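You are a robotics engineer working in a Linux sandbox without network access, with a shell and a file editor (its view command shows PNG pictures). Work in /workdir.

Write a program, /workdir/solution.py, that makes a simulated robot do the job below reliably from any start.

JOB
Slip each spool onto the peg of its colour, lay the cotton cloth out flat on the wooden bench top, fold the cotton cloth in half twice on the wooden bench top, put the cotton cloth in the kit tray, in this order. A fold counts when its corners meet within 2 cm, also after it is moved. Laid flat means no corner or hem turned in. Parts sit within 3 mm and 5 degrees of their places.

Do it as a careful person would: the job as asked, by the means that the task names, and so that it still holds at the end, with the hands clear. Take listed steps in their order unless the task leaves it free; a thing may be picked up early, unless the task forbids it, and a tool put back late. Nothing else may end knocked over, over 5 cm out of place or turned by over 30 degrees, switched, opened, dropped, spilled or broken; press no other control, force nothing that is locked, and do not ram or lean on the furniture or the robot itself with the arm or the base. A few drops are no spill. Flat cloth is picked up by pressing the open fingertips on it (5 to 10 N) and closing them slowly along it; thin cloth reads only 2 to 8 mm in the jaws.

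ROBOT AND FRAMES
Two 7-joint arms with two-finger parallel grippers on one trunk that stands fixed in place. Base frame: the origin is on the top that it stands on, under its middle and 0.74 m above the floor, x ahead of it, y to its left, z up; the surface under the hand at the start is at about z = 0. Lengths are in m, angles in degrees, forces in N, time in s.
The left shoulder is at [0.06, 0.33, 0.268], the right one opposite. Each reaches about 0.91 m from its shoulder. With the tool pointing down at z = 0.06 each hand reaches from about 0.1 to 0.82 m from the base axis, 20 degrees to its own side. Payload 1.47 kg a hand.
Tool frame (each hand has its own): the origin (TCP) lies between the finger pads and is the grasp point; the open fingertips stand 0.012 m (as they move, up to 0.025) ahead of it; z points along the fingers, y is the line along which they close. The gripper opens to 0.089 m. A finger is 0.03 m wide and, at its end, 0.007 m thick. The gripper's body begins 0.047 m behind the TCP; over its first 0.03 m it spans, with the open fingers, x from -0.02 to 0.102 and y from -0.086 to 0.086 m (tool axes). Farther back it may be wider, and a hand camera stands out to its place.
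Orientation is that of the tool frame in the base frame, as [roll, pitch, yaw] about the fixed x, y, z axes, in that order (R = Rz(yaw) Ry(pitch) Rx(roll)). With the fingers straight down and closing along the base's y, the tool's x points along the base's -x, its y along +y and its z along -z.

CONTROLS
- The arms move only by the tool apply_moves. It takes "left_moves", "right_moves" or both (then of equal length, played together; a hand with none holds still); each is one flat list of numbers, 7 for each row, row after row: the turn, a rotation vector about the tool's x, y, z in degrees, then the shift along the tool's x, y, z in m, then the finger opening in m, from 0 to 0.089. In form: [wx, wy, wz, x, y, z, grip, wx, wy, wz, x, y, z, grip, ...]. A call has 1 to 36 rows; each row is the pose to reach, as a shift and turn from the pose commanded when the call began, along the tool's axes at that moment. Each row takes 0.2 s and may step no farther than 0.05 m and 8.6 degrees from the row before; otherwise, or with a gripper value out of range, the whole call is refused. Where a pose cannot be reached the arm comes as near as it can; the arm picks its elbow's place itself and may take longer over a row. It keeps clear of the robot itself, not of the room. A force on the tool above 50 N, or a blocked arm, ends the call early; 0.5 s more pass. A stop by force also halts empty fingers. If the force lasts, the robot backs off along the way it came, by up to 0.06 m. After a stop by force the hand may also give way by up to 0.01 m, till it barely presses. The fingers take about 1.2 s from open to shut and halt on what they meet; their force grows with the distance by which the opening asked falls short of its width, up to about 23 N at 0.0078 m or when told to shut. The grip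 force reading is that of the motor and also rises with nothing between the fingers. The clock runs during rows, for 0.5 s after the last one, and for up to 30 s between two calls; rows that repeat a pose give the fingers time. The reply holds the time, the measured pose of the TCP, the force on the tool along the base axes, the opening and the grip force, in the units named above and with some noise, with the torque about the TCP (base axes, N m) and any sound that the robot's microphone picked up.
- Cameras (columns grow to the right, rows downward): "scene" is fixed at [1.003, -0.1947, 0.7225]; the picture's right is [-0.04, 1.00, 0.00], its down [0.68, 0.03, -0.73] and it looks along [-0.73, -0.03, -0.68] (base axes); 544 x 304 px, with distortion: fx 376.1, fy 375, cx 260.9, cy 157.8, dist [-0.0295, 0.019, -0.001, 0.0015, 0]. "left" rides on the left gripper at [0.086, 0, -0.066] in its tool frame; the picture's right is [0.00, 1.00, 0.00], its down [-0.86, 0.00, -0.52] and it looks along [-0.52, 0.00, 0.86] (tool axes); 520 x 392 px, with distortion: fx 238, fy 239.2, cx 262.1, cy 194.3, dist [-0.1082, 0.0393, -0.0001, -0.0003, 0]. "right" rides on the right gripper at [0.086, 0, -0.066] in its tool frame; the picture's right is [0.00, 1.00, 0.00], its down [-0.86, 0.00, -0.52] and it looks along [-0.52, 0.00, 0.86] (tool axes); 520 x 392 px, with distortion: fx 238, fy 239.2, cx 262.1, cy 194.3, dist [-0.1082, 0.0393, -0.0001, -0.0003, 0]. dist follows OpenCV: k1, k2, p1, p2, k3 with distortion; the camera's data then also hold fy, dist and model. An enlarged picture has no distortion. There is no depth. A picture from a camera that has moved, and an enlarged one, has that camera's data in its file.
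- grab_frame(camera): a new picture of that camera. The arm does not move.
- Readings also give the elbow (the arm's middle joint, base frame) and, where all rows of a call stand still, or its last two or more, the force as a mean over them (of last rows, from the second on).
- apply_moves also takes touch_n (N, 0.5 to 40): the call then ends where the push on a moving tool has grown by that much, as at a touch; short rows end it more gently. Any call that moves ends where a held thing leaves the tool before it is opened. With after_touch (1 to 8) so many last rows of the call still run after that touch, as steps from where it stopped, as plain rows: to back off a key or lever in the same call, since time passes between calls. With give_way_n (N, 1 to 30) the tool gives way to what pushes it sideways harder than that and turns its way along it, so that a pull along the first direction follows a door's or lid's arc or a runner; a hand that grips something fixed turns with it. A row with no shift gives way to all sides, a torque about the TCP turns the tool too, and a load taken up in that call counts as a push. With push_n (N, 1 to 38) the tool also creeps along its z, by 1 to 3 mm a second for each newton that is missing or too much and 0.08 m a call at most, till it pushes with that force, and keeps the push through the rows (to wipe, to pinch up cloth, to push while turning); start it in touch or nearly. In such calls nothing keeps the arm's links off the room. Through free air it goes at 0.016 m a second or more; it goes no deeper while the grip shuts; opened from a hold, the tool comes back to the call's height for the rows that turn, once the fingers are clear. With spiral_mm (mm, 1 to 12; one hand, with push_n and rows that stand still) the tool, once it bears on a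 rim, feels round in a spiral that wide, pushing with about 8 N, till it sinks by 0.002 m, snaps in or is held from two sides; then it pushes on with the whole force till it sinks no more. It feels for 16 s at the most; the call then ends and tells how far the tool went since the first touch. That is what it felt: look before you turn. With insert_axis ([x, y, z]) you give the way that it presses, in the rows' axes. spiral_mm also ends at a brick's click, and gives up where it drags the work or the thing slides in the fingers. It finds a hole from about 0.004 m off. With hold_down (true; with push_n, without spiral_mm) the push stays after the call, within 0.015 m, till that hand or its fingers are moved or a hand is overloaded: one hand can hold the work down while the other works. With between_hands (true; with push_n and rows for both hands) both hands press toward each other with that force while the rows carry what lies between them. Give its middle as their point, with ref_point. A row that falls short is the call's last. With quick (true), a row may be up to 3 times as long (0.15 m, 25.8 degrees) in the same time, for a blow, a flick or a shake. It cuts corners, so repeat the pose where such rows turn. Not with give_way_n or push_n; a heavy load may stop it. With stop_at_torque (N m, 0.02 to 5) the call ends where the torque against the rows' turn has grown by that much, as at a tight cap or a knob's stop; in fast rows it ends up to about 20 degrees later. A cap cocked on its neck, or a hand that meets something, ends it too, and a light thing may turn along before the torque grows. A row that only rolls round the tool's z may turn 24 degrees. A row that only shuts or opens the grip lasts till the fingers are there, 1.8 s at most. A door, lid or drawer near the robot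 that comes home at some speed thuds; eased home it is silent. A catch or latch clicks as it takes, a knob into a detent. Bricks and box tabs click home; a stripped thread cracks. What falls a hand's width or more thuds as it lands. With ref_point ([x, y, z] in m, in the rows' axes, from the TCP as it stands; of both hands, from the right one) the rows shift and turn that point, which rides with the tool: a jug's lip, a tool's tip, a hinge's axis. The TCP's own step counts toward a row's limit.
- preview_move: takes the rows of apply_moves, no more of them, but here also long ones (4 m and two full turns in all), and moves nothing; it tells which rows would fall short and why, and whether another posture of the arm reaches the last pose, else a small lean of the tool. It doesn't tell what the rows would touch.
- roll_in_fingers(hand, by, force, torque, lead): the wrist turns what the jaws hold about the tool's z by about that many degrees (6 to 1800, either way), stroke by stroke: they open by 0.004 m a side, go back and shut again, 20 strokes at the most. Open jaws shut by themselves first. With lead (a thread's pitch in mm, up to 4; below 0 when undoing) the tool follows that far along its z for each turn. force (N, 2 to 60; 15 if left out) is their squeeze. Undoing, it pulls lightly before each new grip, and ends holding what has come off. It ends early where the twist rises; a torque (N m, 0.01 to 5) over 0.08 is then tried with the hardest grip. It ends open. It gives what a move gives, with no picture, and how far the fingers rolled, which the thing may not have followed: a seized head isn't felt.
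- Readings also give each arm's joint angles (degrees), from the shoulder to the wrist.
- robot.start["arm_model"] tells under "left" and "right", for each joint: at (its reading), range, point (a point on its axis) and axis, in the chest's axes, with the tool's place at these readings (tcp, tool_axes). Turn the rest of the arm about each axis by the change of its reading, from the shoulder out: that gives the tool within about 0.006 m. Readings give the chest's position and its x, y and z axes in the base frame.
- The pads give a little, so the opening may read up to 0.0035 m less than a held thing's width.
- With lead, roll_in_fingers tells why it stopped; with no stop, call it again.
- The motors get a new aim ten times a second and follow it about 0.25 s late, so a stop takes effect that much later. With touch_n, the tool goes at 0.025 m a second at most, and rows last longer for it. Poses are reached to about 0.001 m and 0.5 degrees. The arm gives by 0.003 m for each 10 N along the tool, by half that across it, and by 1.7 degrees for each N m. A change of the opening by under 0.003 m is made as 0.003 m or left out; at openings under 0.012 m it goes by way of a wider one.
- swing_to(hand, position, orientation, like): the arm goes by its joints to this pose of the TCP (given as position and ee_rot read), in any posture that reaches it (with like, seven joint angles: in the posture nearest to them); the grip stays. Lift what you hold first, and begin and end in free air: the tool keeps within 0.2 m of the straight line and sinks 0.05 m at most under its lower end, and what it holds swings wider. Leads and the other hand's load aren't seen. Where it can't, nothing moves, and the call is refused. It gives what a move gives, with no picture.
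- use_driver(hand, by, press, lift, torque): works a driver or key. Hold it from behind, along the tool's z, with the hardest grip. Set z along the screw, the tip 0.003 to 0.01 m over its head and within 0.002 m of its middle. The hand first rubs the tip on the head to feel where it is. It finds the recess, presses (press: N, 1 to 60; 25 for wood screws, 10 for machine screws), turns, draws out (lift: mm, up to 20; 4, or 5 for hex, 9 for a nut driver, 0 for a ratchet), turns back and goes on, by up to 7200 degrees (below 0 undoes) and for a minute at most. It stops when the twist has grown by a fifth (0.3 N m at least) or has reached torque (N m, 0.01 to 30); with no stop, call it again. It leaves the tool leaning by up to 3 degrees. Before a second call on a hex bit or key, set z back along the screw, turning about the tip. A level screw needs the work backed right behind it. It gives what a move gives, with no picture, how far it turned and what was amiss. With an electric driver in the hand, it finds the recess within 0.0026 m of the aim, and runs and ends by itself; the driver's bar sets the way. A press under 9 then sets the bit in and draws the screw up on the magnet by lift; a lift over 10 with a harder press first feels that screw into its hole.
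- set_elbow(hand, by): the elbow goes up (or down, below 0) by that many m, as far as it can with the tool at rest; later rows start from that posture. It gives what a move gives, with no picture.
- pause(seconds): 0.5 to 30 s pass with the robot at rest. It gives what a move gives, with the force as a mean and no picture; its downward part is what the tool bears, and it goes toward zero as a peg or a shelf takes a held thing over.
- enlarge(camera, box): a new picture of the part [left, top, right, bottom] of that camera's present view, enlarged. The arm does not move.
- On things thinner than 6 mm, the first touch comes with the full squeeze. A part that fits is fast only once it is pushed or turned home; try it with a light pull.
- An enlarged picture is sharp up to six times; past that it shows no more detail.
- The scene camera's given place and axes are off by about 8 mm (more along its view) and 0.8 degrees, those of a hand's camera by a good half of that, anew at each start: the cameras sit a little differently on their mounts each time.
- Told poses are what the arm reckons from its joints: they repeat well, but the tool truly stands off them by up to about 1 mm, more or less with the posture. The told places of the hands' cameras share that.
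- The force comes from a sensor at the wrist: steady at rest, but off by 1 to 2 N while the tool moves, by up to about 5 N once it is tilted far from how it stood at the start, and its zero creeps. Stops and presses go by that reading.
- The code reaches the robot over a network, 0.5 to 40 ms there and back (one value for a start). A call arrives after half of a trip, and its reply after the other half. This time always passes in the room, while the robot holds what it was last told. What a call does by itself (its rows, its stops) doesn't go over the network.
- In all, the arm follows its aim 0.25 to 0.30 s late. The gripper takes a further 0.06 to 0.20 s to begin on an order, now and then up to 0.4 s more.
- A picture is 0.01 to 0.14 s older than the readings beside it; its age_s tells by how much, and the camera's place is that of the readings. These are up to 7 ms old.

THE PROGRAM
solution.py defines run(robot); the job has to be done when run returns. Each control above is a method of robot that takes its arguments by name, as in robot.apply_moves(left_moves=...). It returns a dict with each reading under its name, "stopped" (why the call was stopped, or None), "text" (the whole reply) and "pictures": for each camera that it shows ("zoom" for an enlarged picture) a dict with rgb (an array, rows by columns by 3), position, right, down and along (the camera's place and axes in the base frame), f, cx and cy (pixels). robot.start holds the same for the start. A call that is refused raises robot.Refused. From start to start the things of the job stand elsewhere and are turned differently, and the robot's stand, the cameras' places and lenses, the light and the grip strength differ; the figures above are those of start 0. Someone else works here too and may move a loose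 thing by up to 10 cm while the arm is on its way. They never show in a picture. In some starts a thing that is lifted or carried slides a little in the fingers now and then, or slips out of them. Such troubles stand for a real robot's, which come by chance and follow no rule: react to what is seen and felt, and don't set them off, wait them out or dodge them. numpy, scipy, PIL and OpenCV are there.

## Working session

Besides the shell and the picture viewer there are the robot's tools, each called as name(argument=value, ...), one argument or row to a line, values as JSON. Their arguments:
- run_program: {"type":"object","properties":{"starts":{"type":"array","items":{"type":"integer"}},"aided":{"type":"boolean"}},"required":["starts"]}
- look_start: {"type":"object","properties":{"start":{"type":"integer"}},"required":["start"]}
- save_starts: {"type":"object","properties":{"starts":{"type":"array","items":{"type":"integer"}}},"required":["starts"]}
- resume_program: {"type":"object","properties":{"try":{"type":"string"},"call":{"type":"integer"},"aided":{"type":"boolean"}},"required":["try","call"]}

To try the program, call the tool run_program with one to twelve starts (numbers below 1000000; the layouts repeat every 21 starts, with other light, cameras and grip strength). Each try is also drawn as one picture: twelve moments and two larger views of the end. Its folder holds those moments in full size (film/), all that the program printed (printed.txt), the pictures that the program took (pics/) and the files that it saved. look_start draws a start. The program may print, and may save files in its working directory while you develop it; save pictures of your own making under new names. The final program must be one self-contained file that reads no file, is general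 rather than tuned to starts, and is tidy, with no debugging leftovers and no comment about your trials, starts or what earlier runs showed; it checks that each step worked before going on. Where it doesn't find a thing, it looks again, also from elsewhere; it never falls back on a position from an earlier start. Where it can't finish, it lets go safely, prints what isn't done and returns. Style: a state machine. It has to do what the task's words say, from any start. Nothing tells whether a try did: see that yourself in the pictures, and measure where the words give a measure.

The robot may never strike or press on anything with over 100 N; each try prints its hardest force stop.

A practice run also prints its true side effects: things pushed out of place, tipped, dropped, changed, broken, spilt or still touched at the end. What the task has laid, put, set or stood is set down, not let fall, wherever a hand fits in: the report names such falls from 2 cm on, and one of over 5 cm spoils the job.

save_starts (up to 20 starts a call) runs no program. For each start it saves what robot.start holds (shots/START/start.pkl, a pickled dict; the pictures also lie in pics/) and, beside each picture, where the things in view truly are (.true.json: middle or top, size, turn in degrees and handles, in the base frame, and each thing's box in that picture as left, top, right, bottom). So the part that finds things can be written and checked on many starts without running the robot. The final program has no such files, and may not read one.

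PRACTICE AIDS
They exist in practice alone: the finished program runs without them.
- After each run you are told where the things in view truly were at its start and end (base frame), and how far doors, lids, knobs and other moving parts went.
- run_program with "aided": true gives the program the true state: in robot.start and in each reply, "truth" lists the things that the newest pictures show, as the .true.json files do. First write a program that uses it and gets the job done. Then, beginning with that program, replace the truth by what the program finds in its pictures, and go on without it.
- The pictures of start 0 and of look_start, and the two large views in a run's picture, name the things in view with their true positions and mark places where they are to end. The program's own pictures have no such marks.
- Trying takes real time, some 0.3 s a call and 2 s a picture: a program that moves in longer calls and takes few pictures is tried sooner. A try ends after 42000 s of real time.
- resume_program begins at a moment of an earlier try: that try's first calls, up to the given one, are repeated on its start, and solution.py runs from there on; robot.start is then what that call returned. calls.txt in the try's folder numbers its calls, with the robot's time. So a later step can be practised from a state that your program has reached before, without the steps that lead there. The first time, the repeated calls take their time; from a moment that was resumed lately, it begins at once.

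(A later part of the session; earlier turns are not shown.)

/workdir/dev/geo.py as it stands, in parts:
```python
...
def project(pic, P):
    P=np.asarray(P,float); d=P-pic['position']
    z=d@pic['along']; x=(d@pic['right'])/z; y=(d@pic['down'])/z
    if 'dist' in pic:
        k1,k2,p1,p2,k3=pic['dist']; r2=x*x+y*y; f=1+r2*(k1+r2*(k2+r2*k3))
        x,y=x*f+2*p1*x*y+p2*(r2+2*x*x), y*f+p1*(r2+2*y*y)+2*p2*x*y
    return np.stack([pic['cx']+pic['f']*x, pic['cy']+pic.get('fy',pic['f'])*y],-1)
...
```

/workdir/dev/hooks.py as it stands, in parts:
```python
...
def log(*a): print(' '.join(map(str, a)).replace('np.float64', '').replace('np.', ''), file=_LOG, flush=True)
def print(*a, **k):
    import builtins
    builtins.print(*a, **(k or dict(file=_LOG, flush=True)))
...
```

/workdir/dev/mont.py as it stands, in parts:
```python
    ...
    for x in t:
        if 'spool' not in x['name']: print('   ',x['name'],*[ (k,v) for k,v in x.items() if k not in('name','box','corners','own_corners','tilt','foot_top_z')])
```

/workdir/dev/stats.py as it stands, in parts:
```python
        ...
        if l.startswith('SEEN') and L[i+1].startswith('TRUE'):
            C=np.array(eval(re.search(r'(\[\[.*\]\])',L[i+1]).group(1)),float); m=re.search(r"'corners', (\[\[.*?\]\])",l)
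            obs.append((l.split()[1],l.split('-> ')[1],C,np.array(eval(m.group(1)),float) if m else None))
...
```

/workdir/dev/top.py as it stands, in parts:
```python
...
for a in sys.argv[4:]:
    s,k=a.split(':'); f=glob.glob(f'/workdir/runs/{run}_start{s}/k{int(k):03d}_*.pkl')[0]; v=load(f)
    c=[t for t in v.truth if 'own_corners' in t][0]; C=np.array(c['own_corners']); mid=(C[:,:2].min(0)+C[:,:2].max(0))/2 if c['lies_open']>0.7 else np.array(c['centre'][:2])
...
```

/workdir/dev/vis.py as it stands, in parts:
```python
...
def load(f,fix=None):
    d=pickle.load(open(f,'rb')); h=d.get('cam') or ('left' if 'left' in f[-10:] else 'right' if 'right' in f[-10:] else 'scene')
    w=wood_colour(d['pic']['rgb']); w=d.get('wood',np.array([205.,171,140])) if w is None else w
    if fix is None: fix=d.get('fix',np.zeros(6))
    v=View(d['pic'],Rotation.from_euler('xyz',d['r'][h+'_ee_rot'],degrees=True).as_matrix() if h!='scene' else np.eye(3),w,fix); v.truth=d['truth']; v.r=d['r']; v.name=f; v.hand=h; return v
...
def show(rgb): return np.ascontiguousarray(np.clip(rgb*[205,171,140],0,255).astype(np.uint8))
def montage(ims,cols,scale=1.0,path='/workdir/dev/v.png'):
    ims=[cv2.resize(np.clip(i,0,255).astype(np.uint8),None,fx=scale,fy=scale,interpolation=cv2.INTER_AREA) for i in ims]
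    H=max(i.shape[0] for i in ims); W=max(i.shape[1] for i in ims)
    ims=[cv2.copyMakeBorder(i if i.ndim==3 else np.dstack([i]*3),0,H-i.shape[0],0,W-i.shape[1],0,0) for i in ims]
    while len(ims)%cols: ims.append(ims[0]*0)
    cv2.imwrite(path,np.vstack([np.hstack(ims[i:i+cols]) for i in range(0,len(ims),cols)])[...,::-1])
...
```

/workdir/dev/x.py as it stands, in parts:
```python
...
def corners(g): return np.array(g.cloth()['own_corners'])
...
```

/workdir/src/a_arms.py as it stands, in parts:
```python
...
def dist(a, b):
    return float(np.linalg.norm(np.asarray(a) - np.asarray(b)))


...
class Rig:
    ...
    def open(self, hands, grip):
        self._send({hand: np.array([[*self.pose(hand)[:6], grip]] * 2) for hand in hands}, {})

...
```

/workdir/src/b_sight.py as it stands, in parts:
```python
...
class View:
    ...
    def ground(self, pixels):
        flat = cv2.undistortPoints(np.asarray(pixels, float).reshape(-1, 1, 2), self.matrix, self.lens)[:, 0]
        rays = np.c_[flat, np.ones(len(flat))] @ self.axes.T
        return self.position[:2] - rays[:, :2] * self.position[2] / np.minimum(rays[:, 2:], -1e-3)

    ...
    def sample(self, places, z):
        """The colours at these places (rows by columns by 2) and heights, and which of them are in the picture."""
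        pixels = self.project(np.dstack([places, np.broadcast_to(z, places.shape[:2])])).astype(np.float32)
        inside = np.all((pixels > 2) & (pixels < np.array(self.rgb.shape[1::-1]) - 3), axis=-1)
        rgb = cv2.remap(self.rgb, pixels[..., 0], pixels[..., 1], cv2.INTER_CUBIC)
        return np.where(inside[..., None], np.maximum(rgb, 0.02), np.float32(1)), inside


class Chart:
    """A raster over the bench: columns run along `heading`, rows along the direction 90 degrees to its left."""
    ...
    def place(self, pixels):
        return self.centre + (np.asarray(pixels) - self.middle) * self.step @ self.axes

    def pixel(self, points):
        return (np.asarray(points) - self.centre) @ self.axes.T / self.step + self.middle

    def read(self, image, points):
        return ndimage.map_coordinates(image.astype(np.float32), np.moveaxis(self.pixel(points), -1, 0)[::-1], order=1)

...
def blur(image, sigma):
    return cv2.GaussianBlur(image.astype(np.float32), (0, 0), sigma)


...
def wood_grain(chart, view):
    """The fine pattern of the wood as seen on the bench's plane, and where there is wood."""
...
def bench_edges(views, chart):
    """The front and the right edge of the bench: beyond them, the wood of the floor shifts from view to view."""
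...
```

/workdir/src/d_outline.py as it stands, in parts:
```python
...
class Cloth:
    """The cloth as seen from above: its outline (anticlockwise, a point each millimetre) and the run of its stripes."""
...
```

```bash
cd /workdir; for r in 035_start62 037_start72 037_start75 035_start35 037_start73 036_start54; do echo == $r; awk '/STATE fold_twice/{p=1} /STATE turn_round/{p=0} p' runs/$r/log.txt | grep -E "^  \[|CLAMP" | tail -13 | head -11 | cut -c1-150; done
```

```text
== 035_start62
  [143] t=246.9 l p=[0.6426, 0.0251, 0.0212] o=[-6, -6, -52] F=[0.5, -0.8, 3.5] w=0.0024 gf=27.4 j=[10, 53, 5, 84, 63, 57, 143]  
  [143] t=246.9 r p=[0.6429, -0.1413, 0.0183] o=[6, -5, 52] F=[1.4, 1.7, 0.1] w=0.002 gf=27.6 j=[0, 50, 2, 88, 58, 64, 138]  
CLAMP (True, {'right': [642, -145], 'left': [646, 30]}, [(0.0024, 27.4), (0.002, 27.6)])
  [144] t=253.5 l p=[0.2947, 0.0275, 0.0298] o=[-180, 0, -48] F=[0.8, -0.8, -0.3] w=0.002 gf=27.5 j=[11, 8, 28, 155, 114, 35, -70]  
  [144] t=253.5 r p=[0.2878, -0.1337, 0.0341] o=[180, 0, 48] F=[0.7, 0.5, -1.2] w=0.002 gf=28.7 j=[-4, -2, 21, 166, 93, 46, -69]  
  [145] t=256.7 l p=[0.296, 0.0626, 0.108] o=[-180, 0, -48] F=[0.6, -0.3, -0.2] w=0.0121 gf=0.0 j=[9, -17, 25, 164, 92, 44, -45]  
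  [145] t=256.7 r p=[0.2888, -0.1684, 0.1129] o=[180, 0, 48] F=[0.7, 0.2, -1.7] w=0.0121 gf=0.1 j=[-11, -27, 15, 171, 70, 61, -48]  
  [146] t=257.7 r p=[0.2883, -0.1682, 0.1599] o=[180, -8, 49] F=[0.6, -0.3, -1.3] w=0.0121 gf=0.1 j=[-13, -30, 12, 164, 58, 73, -36]  
  [147] t=258.7 l p=[0.2958, 0.0625, 0.1605] o=[-180, 0, -48] F=[-0.2, -0.1, -0.6] w=0.0121 gf=0.0 j=[9, -30, 22, 164, 82, 50, -30]  
  [148] t=261.8 l swing p=[0.4777, 0.3662, 0.27] o=[-175, 0, 0] F=[0.1, 0.0, 0.0] w=0.0121 gf=0.0 j=[-6, -11, 1, 122, 0, 70, 0]  
  [149] t=264.5 r swing p=[0.3121, -0.0524, 0.2809] o=[180, 17, 0] F=[0.6, 0.3, -1.5] w=0.0121 gf=0.0 j=[53, -28, 2, 138, -15, 61, 61]  
== 037_start72
  [147] t=268.6 l p=[0.6422, 0.029, 0.0182] o=[-6, -5, -52] F=[1.3, -0.8, -0.9] w=0.0021 gf=27.8 j=[10, 53, 6, 85, 62, 56, 144]  
  [147] t=268.6 r p=[0.6425, -0.1425, 0.0183] o=[6, -6, 52] F=[0.6, -0.2, -0.1] w=0.0021 gf=28.0 j=[0, 50, 3, 88, 58, 64, 138]  
CLAMP (True, {'right': [646, -145], 'left': [641, 32]}, [(0.0021, 27.8), (0.0021, 28.0)])
  [148] t=275.4 l p=[0.2882, 0.0227, 0.0355] o=[180, 0, -48] F=[1.6, -0.3, -0.7] w=0.0021 gf=27.4 j=[13, 7, 28, 156, 114, 35, -69]  
  [148] t=275.4 r p=[0.2914, -0.1371, 0.0364] o=[180, 0, 48] F=[-0.1, -0.4, -0.3] w=0.0021 gf=28.0 j=[-4, -2, 20, 166, 91, 46, -68]  
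  [149] t=277.9 l p=[0.2883, 0.0579, 0.1132] o=[180, 0, -48] F=[1.0, -0.2, -0.8] w=0.018 gf=0.0 j=[11, -19, 24, 165, 92, 44, -43]  
  [149] t=277.9 r p=[0.2913, -0.1726, 0.1148] o=[180, 0, 48] F=[0.2, -0.4, -0.5] w=0.018 gf=0.1 j=[-10, -27, 13, 171, 68, 60, -47]  
  [150] t=279.0 r p=[0.2922, -0.1722, 0.1603] o=[180, -8, 49] F=[0.4, -0.3, -0.4] w=0.018 gf=0.0 j=[-13, -29, 12, 164, 57, 73, -36]  
  [151] t=279.8 l p=[0.288, 0.0577, 0.1593] o=[180, 0, -48] F=[0.9, -0.5, -0.7] w=0.018 gf=0.0 j=[12, -30, 22, 165, 83, 49, -30]  
  [152] t=282.9 l swing p=[0.4782, 0.366, 0.2703] o=[-175, 0, 0] F=[0.1, -0.3, -0.6] w=0.018 gf=0.1 j=[-6, -11, 1, 122, 0, 69, 0]  
  [153] t=285.7 r swing p=[0.3103, -0.0571, 0.2815] o=[180, 17, 0] F=[-0.3, -0.4, 0.3] w=0.018 gf=0.1 j=[52, -29, 2, 139, -15, 61, 61]  
== 037_start75
  [133] t=246.7 l p=[0.6432, 0.0273, 0.0218] o=[-6, -5, -52] F=[-0.3, -1.5, 4.8] w=0.0025 gf=27.8 j=[10, 53, 4, 84, 64, 57, 143]  
  [133] t=246.7 r p=[0.6426, -0.139, 0.0177] o=[6, -5, 52] F=[1.4, 2.0, 0.9] w=0.0022 gf=27.8 j=[1, 50, 2, 88, 59, 64, 138]  
CLAMP (True, {'right': [643, -143], 'left': [643, 32]}, [(0.0025, 27.8), (0.0022, 27.8)])
  [134] t=253.4 l p=[0.2882, 0.0256, 0.0332] o=[-180, 0, -48] F=[0.3, -2.1, 0.1] w=0.0022 gf=27.6 j=[12, 7, 28, 156, 114, 35, -69]  
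  [134] t=253.4 r p=[0.2899, -0.138, 0.035] o=[-180, 0, 48] F=[0.4, 2.4, 0.2] w=0.0022 gf=28.4 j=[-4, -2, 20, 166, 91, 46, -69]  
  [135] t=255.9 l p=[0.2889, 0.0614, 0.111] o=[-180, 0, -48] F=[0.0, 0.0, 0.1] w=0.018 gf=0.1 j=[10, -19, 24, 165, 92, 44, -43]  
  [135] t=255.9 r p=[0.2892, -0.174, 0.1135] o=[-180, 0, 48] F=[0.6, 0.4, 0.0] w=0.018 gf=0.2 j=[-12, -28, 15, 171, 68, 61, -48]  
  [136] t=256.9 r p=[0.2895, -0.1739, 0.1596] o=[-180, -8, 49] F=[0.9, 0.6, 0.1] w=0.018 gf=0.0 j=[-14, -29, 12, 164, 57, 73, -36]  
  [137] t=257.8 l p=[0.2884, 0.0606, 0.1609] o=[-180, 0, -48] F=[0.0, 0.0, -0.1] w=0.018 gf=0.1 j=[11, -31, 22, 165, 82, 50, -28]  
  [138] t=260.9 l swing p=[0.4786, 0.366, 0.2701] o=[-175, 0, 0] F=[0.1, 0.0, 0.0] w=0.018 gf=0.1 j=[-5, -11, 0, 121, 0, 70, 0]  
  [139] t=263.5 r swing p=[0.3119, -0.0551, 0.2814] o=[180, 17, 0] F=[0.2, -0.2, -0.3] w=0.018 gf=0.0 j=[53, -29, 2, 138, -15, 61, 61]  
== 035_start35
  [132] t=252.9 l p=[0.6417, 0.0289, 0.0187] o=[-6, -5, -52] F=[0.6, -0.1, 0.4] w=0.0019 gf=27.8 j=[10, 52, 6, 85, 62, 56, 143]  
  [132] t=252.9 r p=[0.6424, -0.1406, 0.0188] o=[6, -5, 52] F=[0.6, 0.9, 1.1] w=0.0019 gf=27.8 j=[0, 50, 3, 88, 58, 63, 138]  
CLAMP (True, {'right': [646, -144], 'left': [646, 32]}, [(0.0019, 27.8), (0.0019, 27.8)])
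  [133] t=260.2 l p=[0.296, 0.0275, 0.0331] o=[-180, 0, -48] F=[0.7, -0.2, 0.1] w=0.0019 gf=28.1 j=[12, 8, 27, 155, 112, 36, -69]  
  [133] t=260.2 r p=[0.2963, -0.1342, 0.0338] o=[-180, 0, 48] F=[0.0, -0.1, -0.1] w=0.0019 gf=28.0 j=[-5, 0, 21, 165, 92, 45, -69]  
  [134] t=262.7 l p=[0.2959, 0.0623, 0.1113] o=[-180, 0, -48] F=[0.5, 0.3, 0.1] w=0.012 gf=0.0 j=[10, -18, 24, 164, 91, 45, -44]  
  [134] t=262.7 r p=[0.2963, -0.1696, 0.1116] o=[-180, 0, 48] F=[0.2, 0.1, -0.3] w=0.012 gf=0.1 j=[-10, -25, 14, 169, 69, 59, -48]  
  [135] t=264.4 r p=[0.2951, -0.169, 0.1589] o=[-180, -6, 49] F=[0.4, 0.1, 0.1] w=0.012 gf=0.0 j=[-13, -30, 13, 164, 59, 71, -37]  
  [136] t=265.4 l p=[0.2962, 0.0628, 0.1606] o=[-180, 0, -48] F=[0.6, 0.4, -0.1] w=0.012 gf=0.1 j=[10, -29, 21, 164, 81, 50, -30]  
  [137] t=267.9 l swing p=[0.4782, 0.3669, 0.2699] o=[-175, 0, 0] F=[0.2, 0.3, -0.1] w=0.012 gf=0.1 j=[-6, -11, 1, 122, 0, 69, 0]  
  [138] t=270.6 r swing p=[0.3144, -0.0539, 0.2816] o=[-180, 17, 0] F=[0.0, -0.1, 0.0] w=0.012 gf=0.2 j=[52, -28, 2, 138, -15, 61, 60]  
== 037_start73
  [170] t=310.1 l p=[0.643, 0.0117, 0.0206] o=[-6, -5, -52] F=[-0.7, -1.2, 2.9] w=0.0024 gf=28.0 j=[11, 53, 6, 83, 63, 55, 145]  
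  [170] t=310.1 r p=[0.643, -0.1535, 0.0213] o=[6, -6, 52] F=[-0.1, 0.1, 5.1] w=0.0024 gf=28.1 j=[-1, 50, 2, 88, 58, 66, 137]  
CLAMP (True, {'right': [644, -158], 'left': [643, 17]}, [(0.0024, 28.0), (0.0024, 28.1)])
  [171] t=317.0 l p=[0.2894, 0.0109, 0.0335] o=[-180, 0, -48] F=[-0.2, -0.9, 0.1] w=0.002 gf=28.0 j=[15, 8, 28, 154, 115, 34, -69]  
  [171] t=317.0 r p=[0.2887, -0.1499, 0.0311] o=[180, 0, 48] F=[0.6, 0.3, 0.7] w=0.002 gf=27.6 j=[-5, -1, 18, 167, 89, 46, -70]  
  [172] t=320.2 l p=[0.2911, 0.0464, 0.1122] o=[-180, 0, -48] F=[-0.5, 0.4, -0.4] w=0.018 gf=0.0 j=[13, -17, 24, 163, 94, 42, -43]  
  [172] t=320.2 r p=[0.2896, -0.185, 0.1094] o=[180, 1, 48] F=[0.3, -0.9, 0.4] w=0.018 gf=0.2 j=[-14, -27, 14, 171, 67, 62, -50]  
  [173] t=321.2 r p=[0.2893, -0.1856, 0.1595] o=[180, -9, 49] F=[0.3, -0.9, 0.5] w=0.018 gf=0.1 j=[-16, -28, 11, 163, 54, 75, -37]  
  [174] t=322.3 l p=[0.2901, 0.0465, 0.16] o=[-180, 0, -48] F=[0.0, 0.5, -0.2] w=0.018 gf=0.0 j=[13, -28, 22, 164, 84, 47, -29]  
  [175] t=325.5 l swing p=[0.4778, 0.3659, 0.2701] o=[-175, 0, 0] F=[-0.1, 0.9, -0.6] w=0.018 gf=0.1 j=[-6, -11, 1, 122, 0, 69, 0]  
  [176] t=328.3 r swing p=[0.3133, -0.0696, 0.2814] o=[-180, 17, 0] F=[0.2, -0.1, 0.4] w=0.018 gf=0.1 j=[51, -31, 2, 141, -14, 61, 58]  
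== 036_start54
  [141] t=253.3 l p=[0.6433, 0.0245, 0.0219] o=[-6, -5, -52] F=[-1.0, -0.7, 3.4] w=0.0025 gf=23.6 j=[10, 53, 6, 84, 62, 56, 144]  
  [141] t=253.3 r p=[0.6431, -0.1443, 0.0181] o=[6, -5, 52] F=[0.1, 0.4, -0.4] w=0.002 gf=23.7 j=[0, 50, 2, 88, 58, 64, 138]  
CLAMP (True, {'right': [645, -146], 'left': [643, 29]}, [(0.0025, 23.6), (0.002, 23.7)])
  [142] t=259.8 l p=[0.2893, 0.0255, 0.03] o=[-180, 0, -48] F=[0.0, -0.3, -0.6] w=0.002 gf=23.4 j=[12, 8, 28, 155, 114, 35, -70]  
  [142] t=259.8 r p=[0.2936, -0.1382, 0.0339] o=[-180, 0, 48] F=[-0.3, 0.4, -0.7] w=0.002 gf=24.0 j=[-5, -1, 20, 165, 90, 46, -69]  
  [143] t=262.4 l p=[0.2891, 0.0605, 0.108] o=[-180, 0, -48] F=[-0.4, 0.5, -0.7] w=0.012 gf=0.0 j=[10, -18, 24, 165, 93, 44, -44]  
  [143] t=262.4 r p=[0.2943, -0.1731, 0.1118] o=[-180, 0, 48] F=[0.2, -0.3, -0.6] w=0.012 gf=0.2 j=[-12, -25, 15, 170, 69, 61, -49]  
  [144] t=263.4 r p=[0.2941, -0.173, 0.1605] o=[-180, -8, 49] F=[0.4, 0.0, -0.9] w=0.012 gf=0.1 j=[-14, -28, 12, 163, 57, 73, -36]  
  [145] t=264.3 l p=[0.2888, 0.0603, 0.1603] o=[-180, 0, -48] F=[-0.2, 0.5, -0.6] w=0.012 gf=0.1 j=[11, -31, 22, 165, 82, 50, -29]  
  [146] t=267.4 l swing p=[0.478, 0.3659, 0.2702] o=[-175, 0, 0] F=[0.4, 0.4, 0.0] w=0.012 gf=0.1 j=[-5, -11, 0, 122, 0, 69, 0]  
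  [147] t=270.1 r swing p=[0.3143, -0.0564, 0.2813] o=[-180, 17, 0] F=[-0.6, 0.4, -0.2] w=0.012 gf=0.1 j=[52, -29, 2, 138, -14, 61, 60]  
```

```bash
cd /workdir/dev; cat vis.py resume.py; cat > corner.py <<'EOF'
# corner.py cols half RUN:start:call:cornerindex ...  raw crops round true corners
from vis import *
cols,half=int(sys.argv[1]),float(sys.argv[2]); ims=[]
for a in sys.argv[3:]:
    run,s,k,i=a.split(':'); f=glob.glob(f'/workdir/runs/{run}_start{s}/k{int(k):03d}_*.pkl')[0]; v=load(f)
    c=[t for t in v.truth if 'own_corners' in t][0]; C=np.array(c['own_corners'])
    ch=Chart(C[int(i)],half,half/150,-90); im=show(v.sample(ch.points,0.003)[0])[::-1].copy()
    for j,p in enumerate(C):
        q=ch.pixel(v.ground(v.project(p))[0]); q=(int(q[0]),int(im.shape[0]-1-q[1])); cv2.circle(im,q,2,(255,0,0),-1); cv2.putText(im,f'{j} z{round(p[2]*1000)}',(q[0]+4,q[1]-6+12*(j%2)),0,0.36,(200,0,0),1)
    cv2.putText(im,a,(3,13),0,0.5,(0,0,0),1); ims.append(im)
montage(ims,cols,1)
EOF
python3 corner.py 4 0.05 040:85:130:3 037:64:145:0 037:64:145:1 037:67:137:3 037:72:134:3 037:75:120:1 040:62:123:1 040:92:120:0 037:64:167:3 037:72:155:2 037:75:141:2 040:94:236:3
```

```text
import pickle,glob,sys,os,numpy as np,cv2,time,json
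ns={}
exec(''.join(open(f).read() for f in sorted(glob.glob('/workdir/src/*.py'))),ns); globals().update(ns)
np.set_printoptions(precision=3,suppress=True,linewidth=200)
def load(f,fix=None):
    d=pickle.load(open(f,'rb')); h=d.get('cam') or ('left' if 'left' in f[-10:] else 'right' if 'right' in f[-10:] else 'scene')
    w=wood_colour(d['pic']['rgb']); w=d.get('wood',np.array([205.,171,140])) if w is None else w
    if fix is None: fix=d.get('fix',np.zeros(6))
    v=View(d['pic'],Rotation.from_euler('xyz',d['r'][h+'_ee_rot'],degrees=True).as_matrix() if h!='scene' else np.eye(3),w,fix); v.truth=d['truth']; v.r=d['r']; v.name=f; v.hand=h; return v
def dirs(run): return sorted(glob.glob(f'/workdir/runs/{run}_start*'),key=lambda d:int(d.split('start')[-1]))
def show(rgb): return np.ascontiguousarray(np.clip(rgb*[205,171,140],0,255).astype(np.uint8))
def montage(ims,cols,scale=1.0,path='/workdir/dev/v.png'):
    ims=[cv2.resize(np.clip(i,0,255).astype(np.uint8),None,fx=scale,fy=scale,interpolation=cv2.INTER_AREA) for i in ims]
    H=max(i.shape[0] for i in ims); W=max(i.shape[1] for i in ims)
    ims=[cv2.copyMakeBorder(i if i.ndim==3 else np.dstack([i]*3),0,H-i.shape[0],0,W-i.shape[1],0,0) for i in ims]
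    while len(ims)%cols: ims.append(ims[0]*0)
    cv2.imwrite(path,np.vstack([np.hstack(ims[i:i+cols]) for i in range(0,len(ims),cols)])[...,::-1])
if os.path.exists('/workdir/dev/v.png'): os.remove('/workdir/dev/v.png')


def resumed(robot, pkl):
    """A Job for a resumed try, with what the earlier try had found."""
    d = pickle.load(open(pkl, 'rb')); s0 = pickle.load(open(f'/workdir/shots/{START}/start.pkl', 'rb')) if START < 40 else None
    for k in ('arm_model', 'chest position'):
        if k not in robot.start: robot.start[k] = s0[k]
    if 'left_position' not in robot.start: robot.start.update(d['r'])
    job = Dev.job = Job(robot); place = job.place
    line = [l for l in open(os.path.dirname(pkl) + '/log.txt') if l.startswith('SURVEY')][0].split()
    job.rig.front, job.rig.right_edge = int(line[2]) / 1000, int(line[4]) / 1000
    import glob
    for h in HANDS:
        x = pickle.load(open(sorted(glob.glob(os.path.dirname(pkl) + f'/k*_{h}.pkl'))[-1], 'rb'))
        place.eyes.fix[h], place.eyes.wood[h] = x['fix'], x['wood']
        place.eyes.wide(h)
    line = [l for l in open(os.path.dirname(pkl) + '/log.txt') if l.startswith('SPOOLS')][-1]
    pegs = np.array(eval(line.split('pegs')[1])) / 1000
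    centre = np.array(eval([l for l in open(os.path.dirname(pkl) + '/log.txt') if l.startswith('SURVEY')][0].split('tray')[1].split('cloth')[0])) / 1000
    place.tray = Tray(pegs, list(COLOURS), centre - pegs.mean(0))
    job.rig.things = np.vstack([Rig.POLE, place.tray.balls()])
    return job
def snap(tag, centre, half=0.06, hands=HANDS, heights=(0, 0.06)):
    Dev.tag = tag
    for h in hands:
        c = centre[h] if isinstance(centre, dict) else centre
        Dev.job.place.eyes.close(h, np.array(c), half, heights)
    show(tag)
def scene(tag, centre, half=0.2, z=0.05):
    rig = Dev.job.rig; p = pickle.load(open(f'/workdir/shots/{START % 21}/start.pkl', 'rb'))['pictures']['scene']
    q = View(p, np.eye(3), np.ones(3)).project([[*centre, z]])[0]; w = half * 376 / 0.9
    box = [int(np.clip(q[0] - w, 0, 544 - 2 * w)), int(np.clip(q[1] - w * 0.56, 0, 304 - 1.12 * w))]; box += [int(box[0] + 2 * w), int(box[1] + 1.12 * w)]
    if type(rig.robot).__name__ == 'Fake': return
    pic = rig.call('enlarge', camera='scene', box=box)['pictures']['zoom']
    pickle.dump(dict(pic=pic, cam='scene', truth=Dev.truth, r={}), open(f'k{Dev.n:03d}_{tag}_scene.pkl', 'wb')); show(tag)
```

View /workdir/dev/v.png

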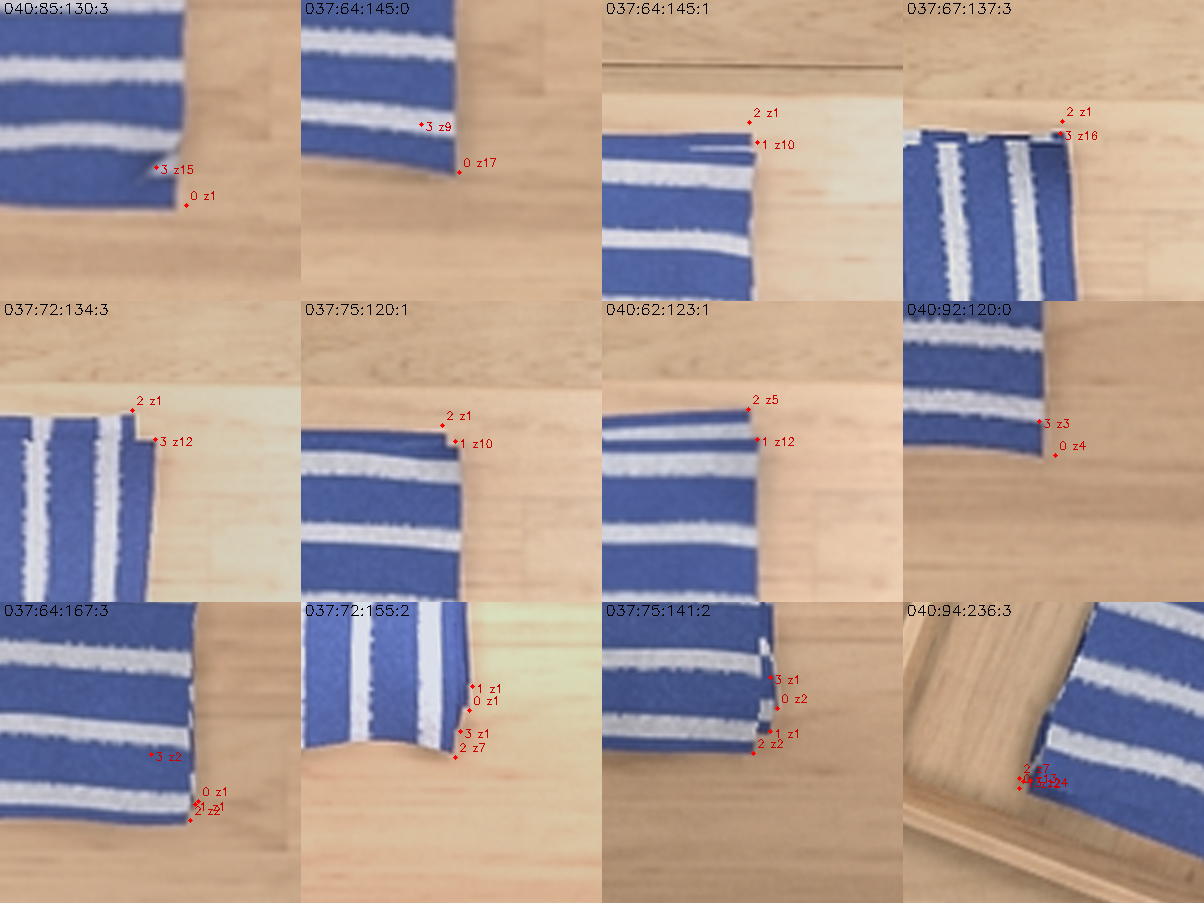

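```bash
cd /workdir/dev; ls ../runs/040_start92/*fold_twice*; grep -h "^STOW" ../runs/03[5-7]*/log.txt ../runs/040*/log.txt | cut -c1-100; python3 - <<'EOF'
from vis import *
fs=sorted(glob.glob('/workdir/runs/040_start92/k*fold_twice*.pkl'))[:9]
ims=[]
for f in fs:
    v=load(f); im=v.picture['rgb'].copy(); cv2.putText(im,f.split('/')[-1],(3,15),0,0.5,(255,0,0),1); ims.append(im)
montage(ims,3,0.8)
EOF
```

```text
../runs/040_start92/k134_fold_twice_right.pkl
../runs/040_start92/k136_fold_twice_right.pkl
../runs/040_start92/k138_fold_twice_right.pkl
../runs/040_start92/k140_fold_twice_right.pkl
../runs/040_start92/k142_fold_twice_left.pkl
../runs/040_start92/k143_fold_twice_right.pkl
../runs/040_start92/k145_fold_twice_left.pkl
../runs/040_start92/k146_fold_twice_right.pkl
../runs/040_start92/k148_fold_twice_right.pkl
../runs/040_start92/k163_fold_twice_right.pkl
../runs/040_start92/k165_fold_twice_right.pkl
../runs/040_start92/k167_fold_twice_right.pkl
../runs/040_start92/k169_fold_twice_right.pkl
../runs/040_start92/k171_fold_twice_left.pkl
../runs/040_start92/k172_fold_twice_right.pkl
../runs/040_start92/k174_fold_twice_left.pkl
../runs/040_start92/k175_fold_twice_right.pkl
../runs/040_start92/k177_fold_twice_right.pkl
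../runs/040_start92/k192_fold_twice_right.pkl
../runs/040_start92/k194_fold_twice_left.pkl
../runs/040_start92/k195_fold_twice_right.pkl
../runs/040_start92/k197_fold_twice_right.pkl
STOW ([355, 316], 150, [159.0, -12.0, -31.0])
STOW ([382, 291], -18, [163.0, -13.0, -43.0])
STOW ([365, 323], 44, [143.0, -27.0, -36.0])
STOW ([402, 343], 12, [-166.0, 11.0, -44.0])
STOW ([449, 334], -110, [161.0, -14.0, -43.0])
STOW ([422, 321], 90, [-179.0, 1.0, -45.0])
STOW ([381, 295], 74, [165.0, -11.0, -44.0])
STOW ([460, 301], 170, [171.0, -6.0, -32.0])
STOW ([443, 56], -13, [167.0, -10.0, -44.0])
STOW ([360, 366], 86, [177.0, -3.0, -45.0])
STOW ([379, 199], -132, [139.0, -30.0, -34.0])
STOW ([356, 314], 158, [159.0, -11.0, -31.0])
STOW ([388, 286], -102, [169.0, -9.0, -44.0])
STOW ([359, 365], 86, [177.0, -3.0, -45.0])
STOW ([464, 350], -5, [175.0, -4.0, -45.0])
STOW ([321, 334], 67, [157.0, -18.0, -42.0])
STOW ([387, 344], 77, [168.0, -9.0, -44.0])
STOW ([392, 372], 32, [-162.0, 11.0, -31.0])
STOW ([393, 285], -20, [160.0, -16.0, -42.0])
STOW ([388, 276], -100, [170.0, -7.0, -44.0])
STOW ([338, 262], -159, [13.0, 10.0, -44.0])
STOW ([319, 275], 92, [-178.0, 2.0, -45.0])
STOW ([321, 276], 92, [-177.0, 2.0, -46.0])
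STOW ([381, 201], -133, [138.0, -30.0, -34.0])
STOW ([356, 315], 158, [158.0, -12.0, -31.0])
STOW ([395, 368], 31, [-157.0, 18.0, -42.0])
STOW ([380, 286], -18, [162.0, -14.0, -43.0])
STOW ([386, 284], -102, [169.0, -9.0, -44.0])
STOW ([365, 324], 45, [143.0, -27.0, -36.0])
```

View /workdir/dev/v.png

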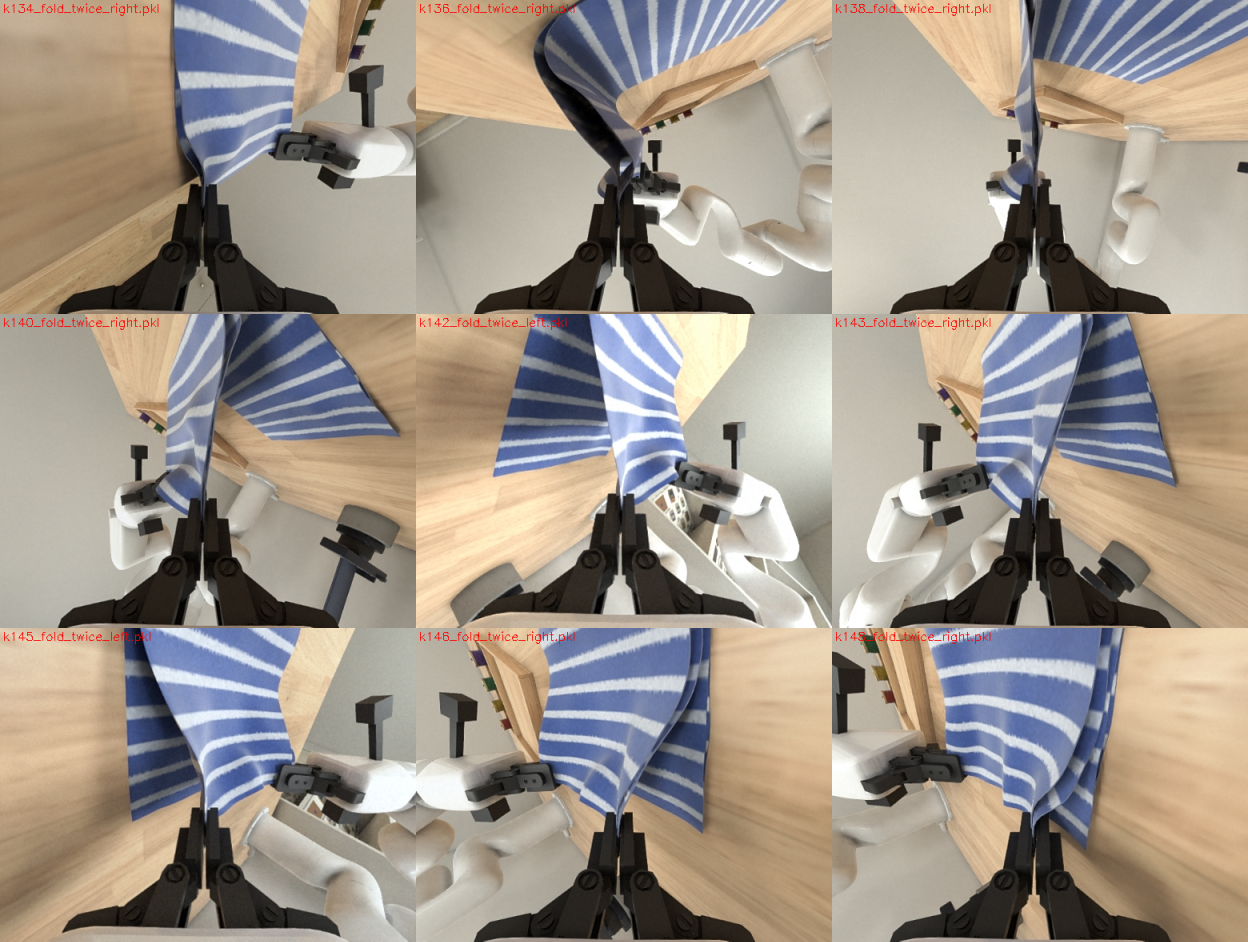

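```bash
cd /workdir/dev; grep -h SURVEY ../runs/03[5-7]*/log.txt ../runs/040*/log.txt | awk '{printf "%s/%s ", $3,$5}'; echo; python3 - <<'EOF'
from vis import *
fs=sorted(glob.glob('/workdir/runs/040_start88/k*survey_right.pkl'))
fix=pickle.load(open('/workdir/runs/040_start88/k018_mount_spools_left.pkl','rb'))['fix']
fix=np.r_[-0.005,0.002,0.005,np.radians([-0.07,-0.42,0.07])]
views=[load(f,fix) for f in fs]
chart=Chart([0.5,-0.5],[0.25,0.5],0.002)
print(bench_edges(views,chart))
alike, power = 0.0, 0.0
for (a, in_a), (b, in_b) in itertools.combinations([wood_grain(chart, view) for view in views], 2):
    alike, power = alike + a * b, power + (a * a + b * b) / 2 * (in_a & in_b)
vote = np.where(power > 0, blur(alike, 2) / (blur(power, 2) + 1e-9) - 0.4, -0.02)
ims=[show(v.sample(chart.points,0)[0])[::-1] for v in views]+[np.clip(128+200*vote,0,255)[::-1]]
montage(ims,5,1)
EOF
```

```text
623/-517 621/-465 575/-517 619/-517 623/-565 621/-469 621/-517 623/-563 623/-517 623/-517 625/-565 623/-517 621/-821 623/-469 625/-515 621/-517 619/-515 623/-467 621/-565 623/-513 621/-517 623/-517 573/-563 619/-567 619/-821 619/-469 625/-519 625/-517 619/-517 623/-467 623/-319 621/-517 625/-565 623/-517 573/-565 625/-567 621/-563 621/-567 623/-517 617/-467 593/-515 621/-567 625/-515 621/-517 623/-563 621/-519 619/-515 623/-567 
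[ 0.593 -0.515]
```

View /workdir/dev/v.png

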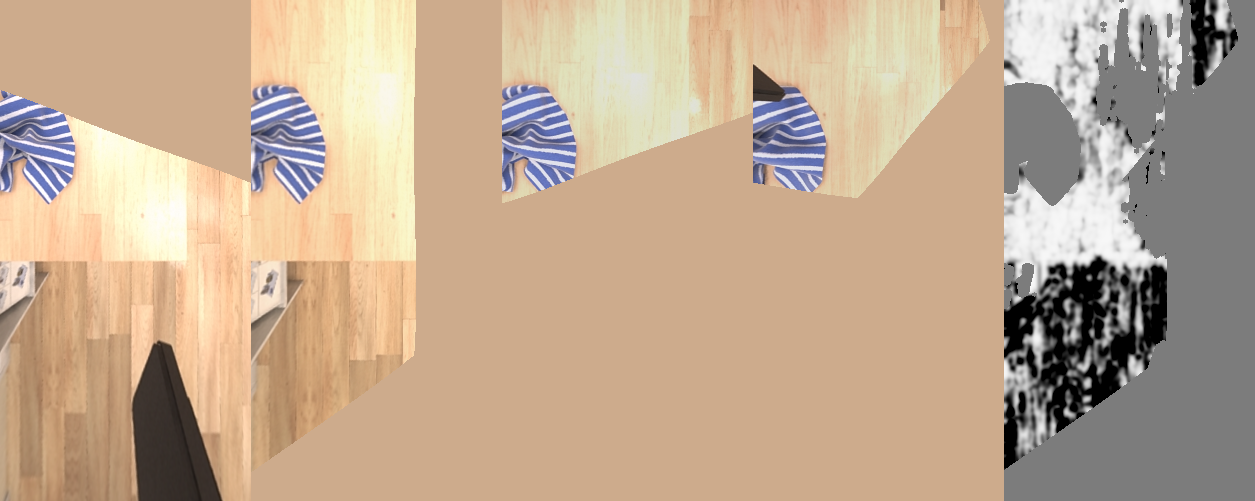

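```bash
cd /workdir/dev; cat > edges.py <<'EOF'
from vis import *
for d in sum((dirs(r) for r in ('036','037','040')),[]):
    fs=sorted(glob.glob(d+'/k*survey_right.pkl'))[-4:]
    line=[l for l in open(d+'/log.txt') if l.startswith('SURVEY')]
    if not line or len(fs)<3: continue
    t,r=eval(line[0][line[0].index('{'):])['right']; fix=np.r_[np.array(t)/1000,np.radians(r)]
    views=[load(f,fix) for f in fs]; chart=Chart([0.5,-0.5],[0.25,0.5],0.002)
    alike, power = 0.0, 0.0
    for (a, in_a), (b, in_b) in itertools.combinations([wood_grain(chart, view) for view in views], 2):
        alike, power = alike + a * b, power + (a * a + b * b) / 2 * (in_a & in_b)
    out=[]
    for pen in (-0.02,-0.005,-0.001):
        vote = np.where(power > 0, blur(alike, 2) / (blur(power, 2) + 1e-9) - 0.4, pen)
        front, right = vote.shape[1] - 1, 0
        for _ in range(2):
            front = np.cumsum(vote[right:].sum(0)).argmax()
            right = len(vote) - 1 - np.cumsum(vote[::-1, :front].sum(1)).argmax()
        out.append(np.round(1000*(chart.place([front, right]) + [-0.011, 0.015])).astype(int).tolist())
    print(d[-12:],out)
EOF
python3 edges.py
```

```text
/036_start42 [[621, -821], [623, -821], [623, -821]]
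/036_start43 [[623, -469], [623, -469], [623, -469]]
/036_start44 [[625, -515], [625, -515], [625, -515]]
/036_start45 [[621, -517], [621, -517], [621, -517]]
/036_start46 [[621, -515], [621, -515], [621, -515]]
/036_start47 [[623, -467], [623, -467], [623, -467]]
/036_start49 [[623, -565], [623, -565], [623, -565]]
/036_start50 [[623, -513], [623, -513], [623, -513]]
/036_start51 [[621, -517], [621, -517], [621, -517]]
/036_start54 [[623, -517], [623, -517], [623, -517]]
/036_start57 [[573, -563], [573, -563], [607, -563]]
/036_start59 [[619, -567], [619, -567], [619, -567]]
/037_start63 [[619, -821], [619, -821], [621, -821]]
/037_start64 [[619, -469], [619, -469], [619, -469]]
/037_start65 [[625, -519], [625, -519], [625, -519]]
/037_start66 [[625, -517], [625, -517], [625, -517]]
/037_start67 [[619, -517], [619, -517], [619, -517]]
/037_start68 [[623, -467], [623, -467], [623, -467]]
/037_start72 [[621, -517], [621, -517], [621, -517]]
/037_start73 [[625, -563], [625, -563], [625, -563]]
/037_start75 [[623, -517], [623, -517], [623, -517]]
/037_start78 [[573, -563], [573, -563], [573, -563]]
/037_start80 [[623, -567], [625, -567], [625, -567]]
/040_start62 [[623, -517], [623, -517], [623, -517]]
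/040_start85 [[617, -467], [617, -467], [617, -467]]
/040_start88 [[593, -515], [593, -515], [611, -515]]
/040_start91 [[619, -567], [621, -567], [621, -567]]
/040_start92 [[625, -515], [625, -515], [625, -517]]
/040_start93 [[621, -517], [621, -517], [621, -517]]
/040_start94 [[623, -563], [625, -563], [625, -563]]
/040_start96 [[621, -519], [625, -519], [625, -519]]
/040_start97 [[619, -515], [621, -515], [621, -517]]
/040_start98 [[623, -565], [623, -567], [623, -567]]
040_start101 [[621, -563], [621, -563], [621, -563]]
040_start103 [[621, -567], [621, -567], [621, -567]]
```

```bash
cd /workdir/dev; cat > land.py <<'EOF'
from vis import *
import re
def near_corner(view, guess, h):
    cloth = Cloth(view, guess, 0.075)
    cs=[c for c in cloth.corners() if dist(c.place,guess)<0.03]
    return cloth, min(cs,key=lambda c:dist(c.place,guess),default=None)
ims=[]
for d in dirs('040'):
    L=open(d+'/log.txt').read().splitlines()
    for l in L:
        if l.startswith('TRIAL'): rear={h:np.array(v)/1000 for h,v in eval(l[l.index('{'):]).items()}; tr=l.split()[1:3]
        if l.startswith('TRUE MID') and 'k=0.82' in l:
            n=int(l.split('call')[1].split()[0]); C=np.array(eval(re.search(r'(\[\[.*\]\])',l).group(1))); C=C[np.argsort(C[:,0])[:2]]
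            row=[d[-3:],*tr]
            for h,k in (('left',n-1),('right',n)):
                v=load(glob.glob(f'{d}/k{k:03d}_*_{h}.pkl')[0]); cloth,c=near_corner(v,rear[h],h)
                row+=[h, None if c is None else (np.round(1000*(c.place-rear[h])).astype(int).tolist(), round(c.clean,2))]
                im=show(v.sample(cloth.chart.points,0.003)[0])
                for p,col in ((rear[h],(255,0,0)),)+(((c.place,(0,255,0)),) if c else ()): cv2.circle(im,np.round(cloth.chart.pixel(p)).astype(int),2,col,-1)
                if tr[0]=='1': ims.append(im[::-1])
            print(*row,'true',np.round(C-np.r_[rear['right']*1000,0]).astype(int).tolist())
montage(ims,8,1)
EOF
python3 land.py
```

```text
t62 1 B left ([6, 5], 0.93) right ([3, -3], 0.89) true [[-2, -1, 1], [8, 0, 1]]
t62 2 A left ([8, 4], 0.91) right ([7, -4], 0.85) true [[0, -2, 1], [10, 0, 1]]
t85 1 A left ([-1, 0], 0.97) right ([0, 0], 0.66) true [[-3, -1, 1], [14, 11, 15]]
t85 2 B left ([2, -1], 0.93) right ([4, 1], 0.76) true [[2, 0, 1], [18, 12, 15]]Traceback (most recent call last):
  File "/workdir/dev/land.py", line 16, in <module>
    v=load(glob.glob(f'{d}/k{k:03d}_*_{h}.pkl')[0]); cloth,c=near_corner(v,rear[h],h)
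                                                             ~~~~~~~~~~~^^^^^^^^^^^^^
  File "/workdir/dev/land.py", line 4, in near_corner
    cloth = Cloth(view, guess, 0.075)
  File "<string>", line 871, in __init__
Trouble: the cloth is not in view
```

View /workdir/dev/v.png

```text
The path /workdir/dev/v.png does not exist. Please provide a valid path.
```

```bash
cd /workdir/dev; python3 - <<'EOF'
s=open('land.py').read()
s=s.replace("    cloth = Cloth(view, guess, 0.075)\n","    try: cloth = Cloth(view, guess, 0.075)\n    except Trouble: return None,None\n").replace("im=show(v.sample(cloth.chart.points,0.003)[0])","ch=Chart(rear[h],0.075,0.001); im=show(v.sample(ch.points,0.003)[0])").replace("cloth.chart.pixel","ch.pixel")
open('land.py','w').write(s)
EOF
python3 land.py
```

```text
t62 1 B left ([6, 5], 0.93) right ([3, -3], 0.89) true [[-2, -1, 1], [8, 0, 1]]
t62 2 A left ([8, 4], 0.91) right ([7, -4], 0.85) true [[0, -2, 1], [10, 0, 1]]
t85 1 A left ([-1, 0], 0.97) right ([0, 0], 0.66) true [[-3, -1, 1], [14, 11, 15]]
t85 2 B left ([2, -1], 0.93) right ([4, 1], 0.76) true [[2, 0, 1], [18, 12, 15]]
t91 1 A left None right ([-6, -2], 0.92) true [[-6, -2, 1], [2, -1, 7]]
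t91 2 B left ([27, 1], 0.0) right ([2, -3], 0.95) true [[1, -2, 1], [9, -1, 7]]
t91 3 A left None right ([0, -3], 0.9) true [[-1, -2, 1], [7, -1, 7]]
t92 1 B left ([5, -2], 0.9) right ([6, -2], 0.79) true [[5, -6, 4], [15, 0, 3]]
t92 2 A left ([2, -1], 0.9) right ([1, 0], 0.81) true [[0, -6, 5], [11, 0, 3]]
t92 3 B left ([1, -2], 0.92) right ([0, 0], 0.76) true [[0, -5, 5], [11, 1, 3]]
t93 1 A left ([19, -8], 0.0) right ([7, -3], 0.43) true [[-1, 0, 2], [3, 1, 1]]
t93 2 B left ([4, -14], 0.0) right ([4, -1], 0.53) true [[-3, 2, 2], [2, 1, 1]]
t93 3 A left ([19, -1], 0.0) right ([4, -2], 0.42) true [[-4, 1, 2], [1, 1, 1]]
t94 1 B left ([30, 1], 0.0) right ([2, -1], 0.85) true [[1, -4, 5], [8, 1, 1]]
t94 2 A left ([1, 1], 0.85) right ([1, 1], 0.81) true [[-1, -2, 5], [6, 2, 1]]
t94 3 B left ([29, 0], 0.0) right ([1, -1], 0.81) true [[0, -4, 5], [7, 1, 1]]
t96 1 B left ([-14, -24], 0.03) right ([3, 0], 0.45) true [[4, 9, 1], [6, 3, 1]]
t96 2 A left ([-12, -26], 0.0) right ([7, 1], 0.31) true [[2, 9, 1], [4, 3, 1]]
t96 3 B left None right ([2, 0], 0.47) true [[3, 9, 1], [5, 3, 1]]
t97 1 A left ([1, -1], 0.89) right ([1, -1], 0.93) true [[-3, -2, 1], [2, -1, 1]]
t97 2 B left ([1, 0], 0.84) right ([1, 0], 0.88) true [[-1, -1, 1], [3, 0, 1]]
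t97 3 A left ([0, 0], 0.89) right ([2, 0], 0.91) true [[-1, -1, 1], [3, 0, 1]]
t98 1 B left ([12, 1], 0.0) right ([2, -2], 0.92) true [[-2, -2, 1], [3, 1, 1]]
101 1 A left None right ([-2, -4], 0.71) true [[-2, -4, 5], [-1, -5, 4]]
101 2 B left None right ([-1, -2], 0.79) true [[-1, -3, 5], [0, -3, 4]]
101 3 A left None right ([-1, 0], 0.72) true [[-1, -2, 5], [0, -2, 4]]
103 1 A left ([21, 3], 0.0) right ([7, 0], 0.83) true [[1, 5, 1], [13, 7, 2]]
103 2 B left None right ([8, 0], 0.87) true [[4, 4, 1], [16, 6, 2]]
```

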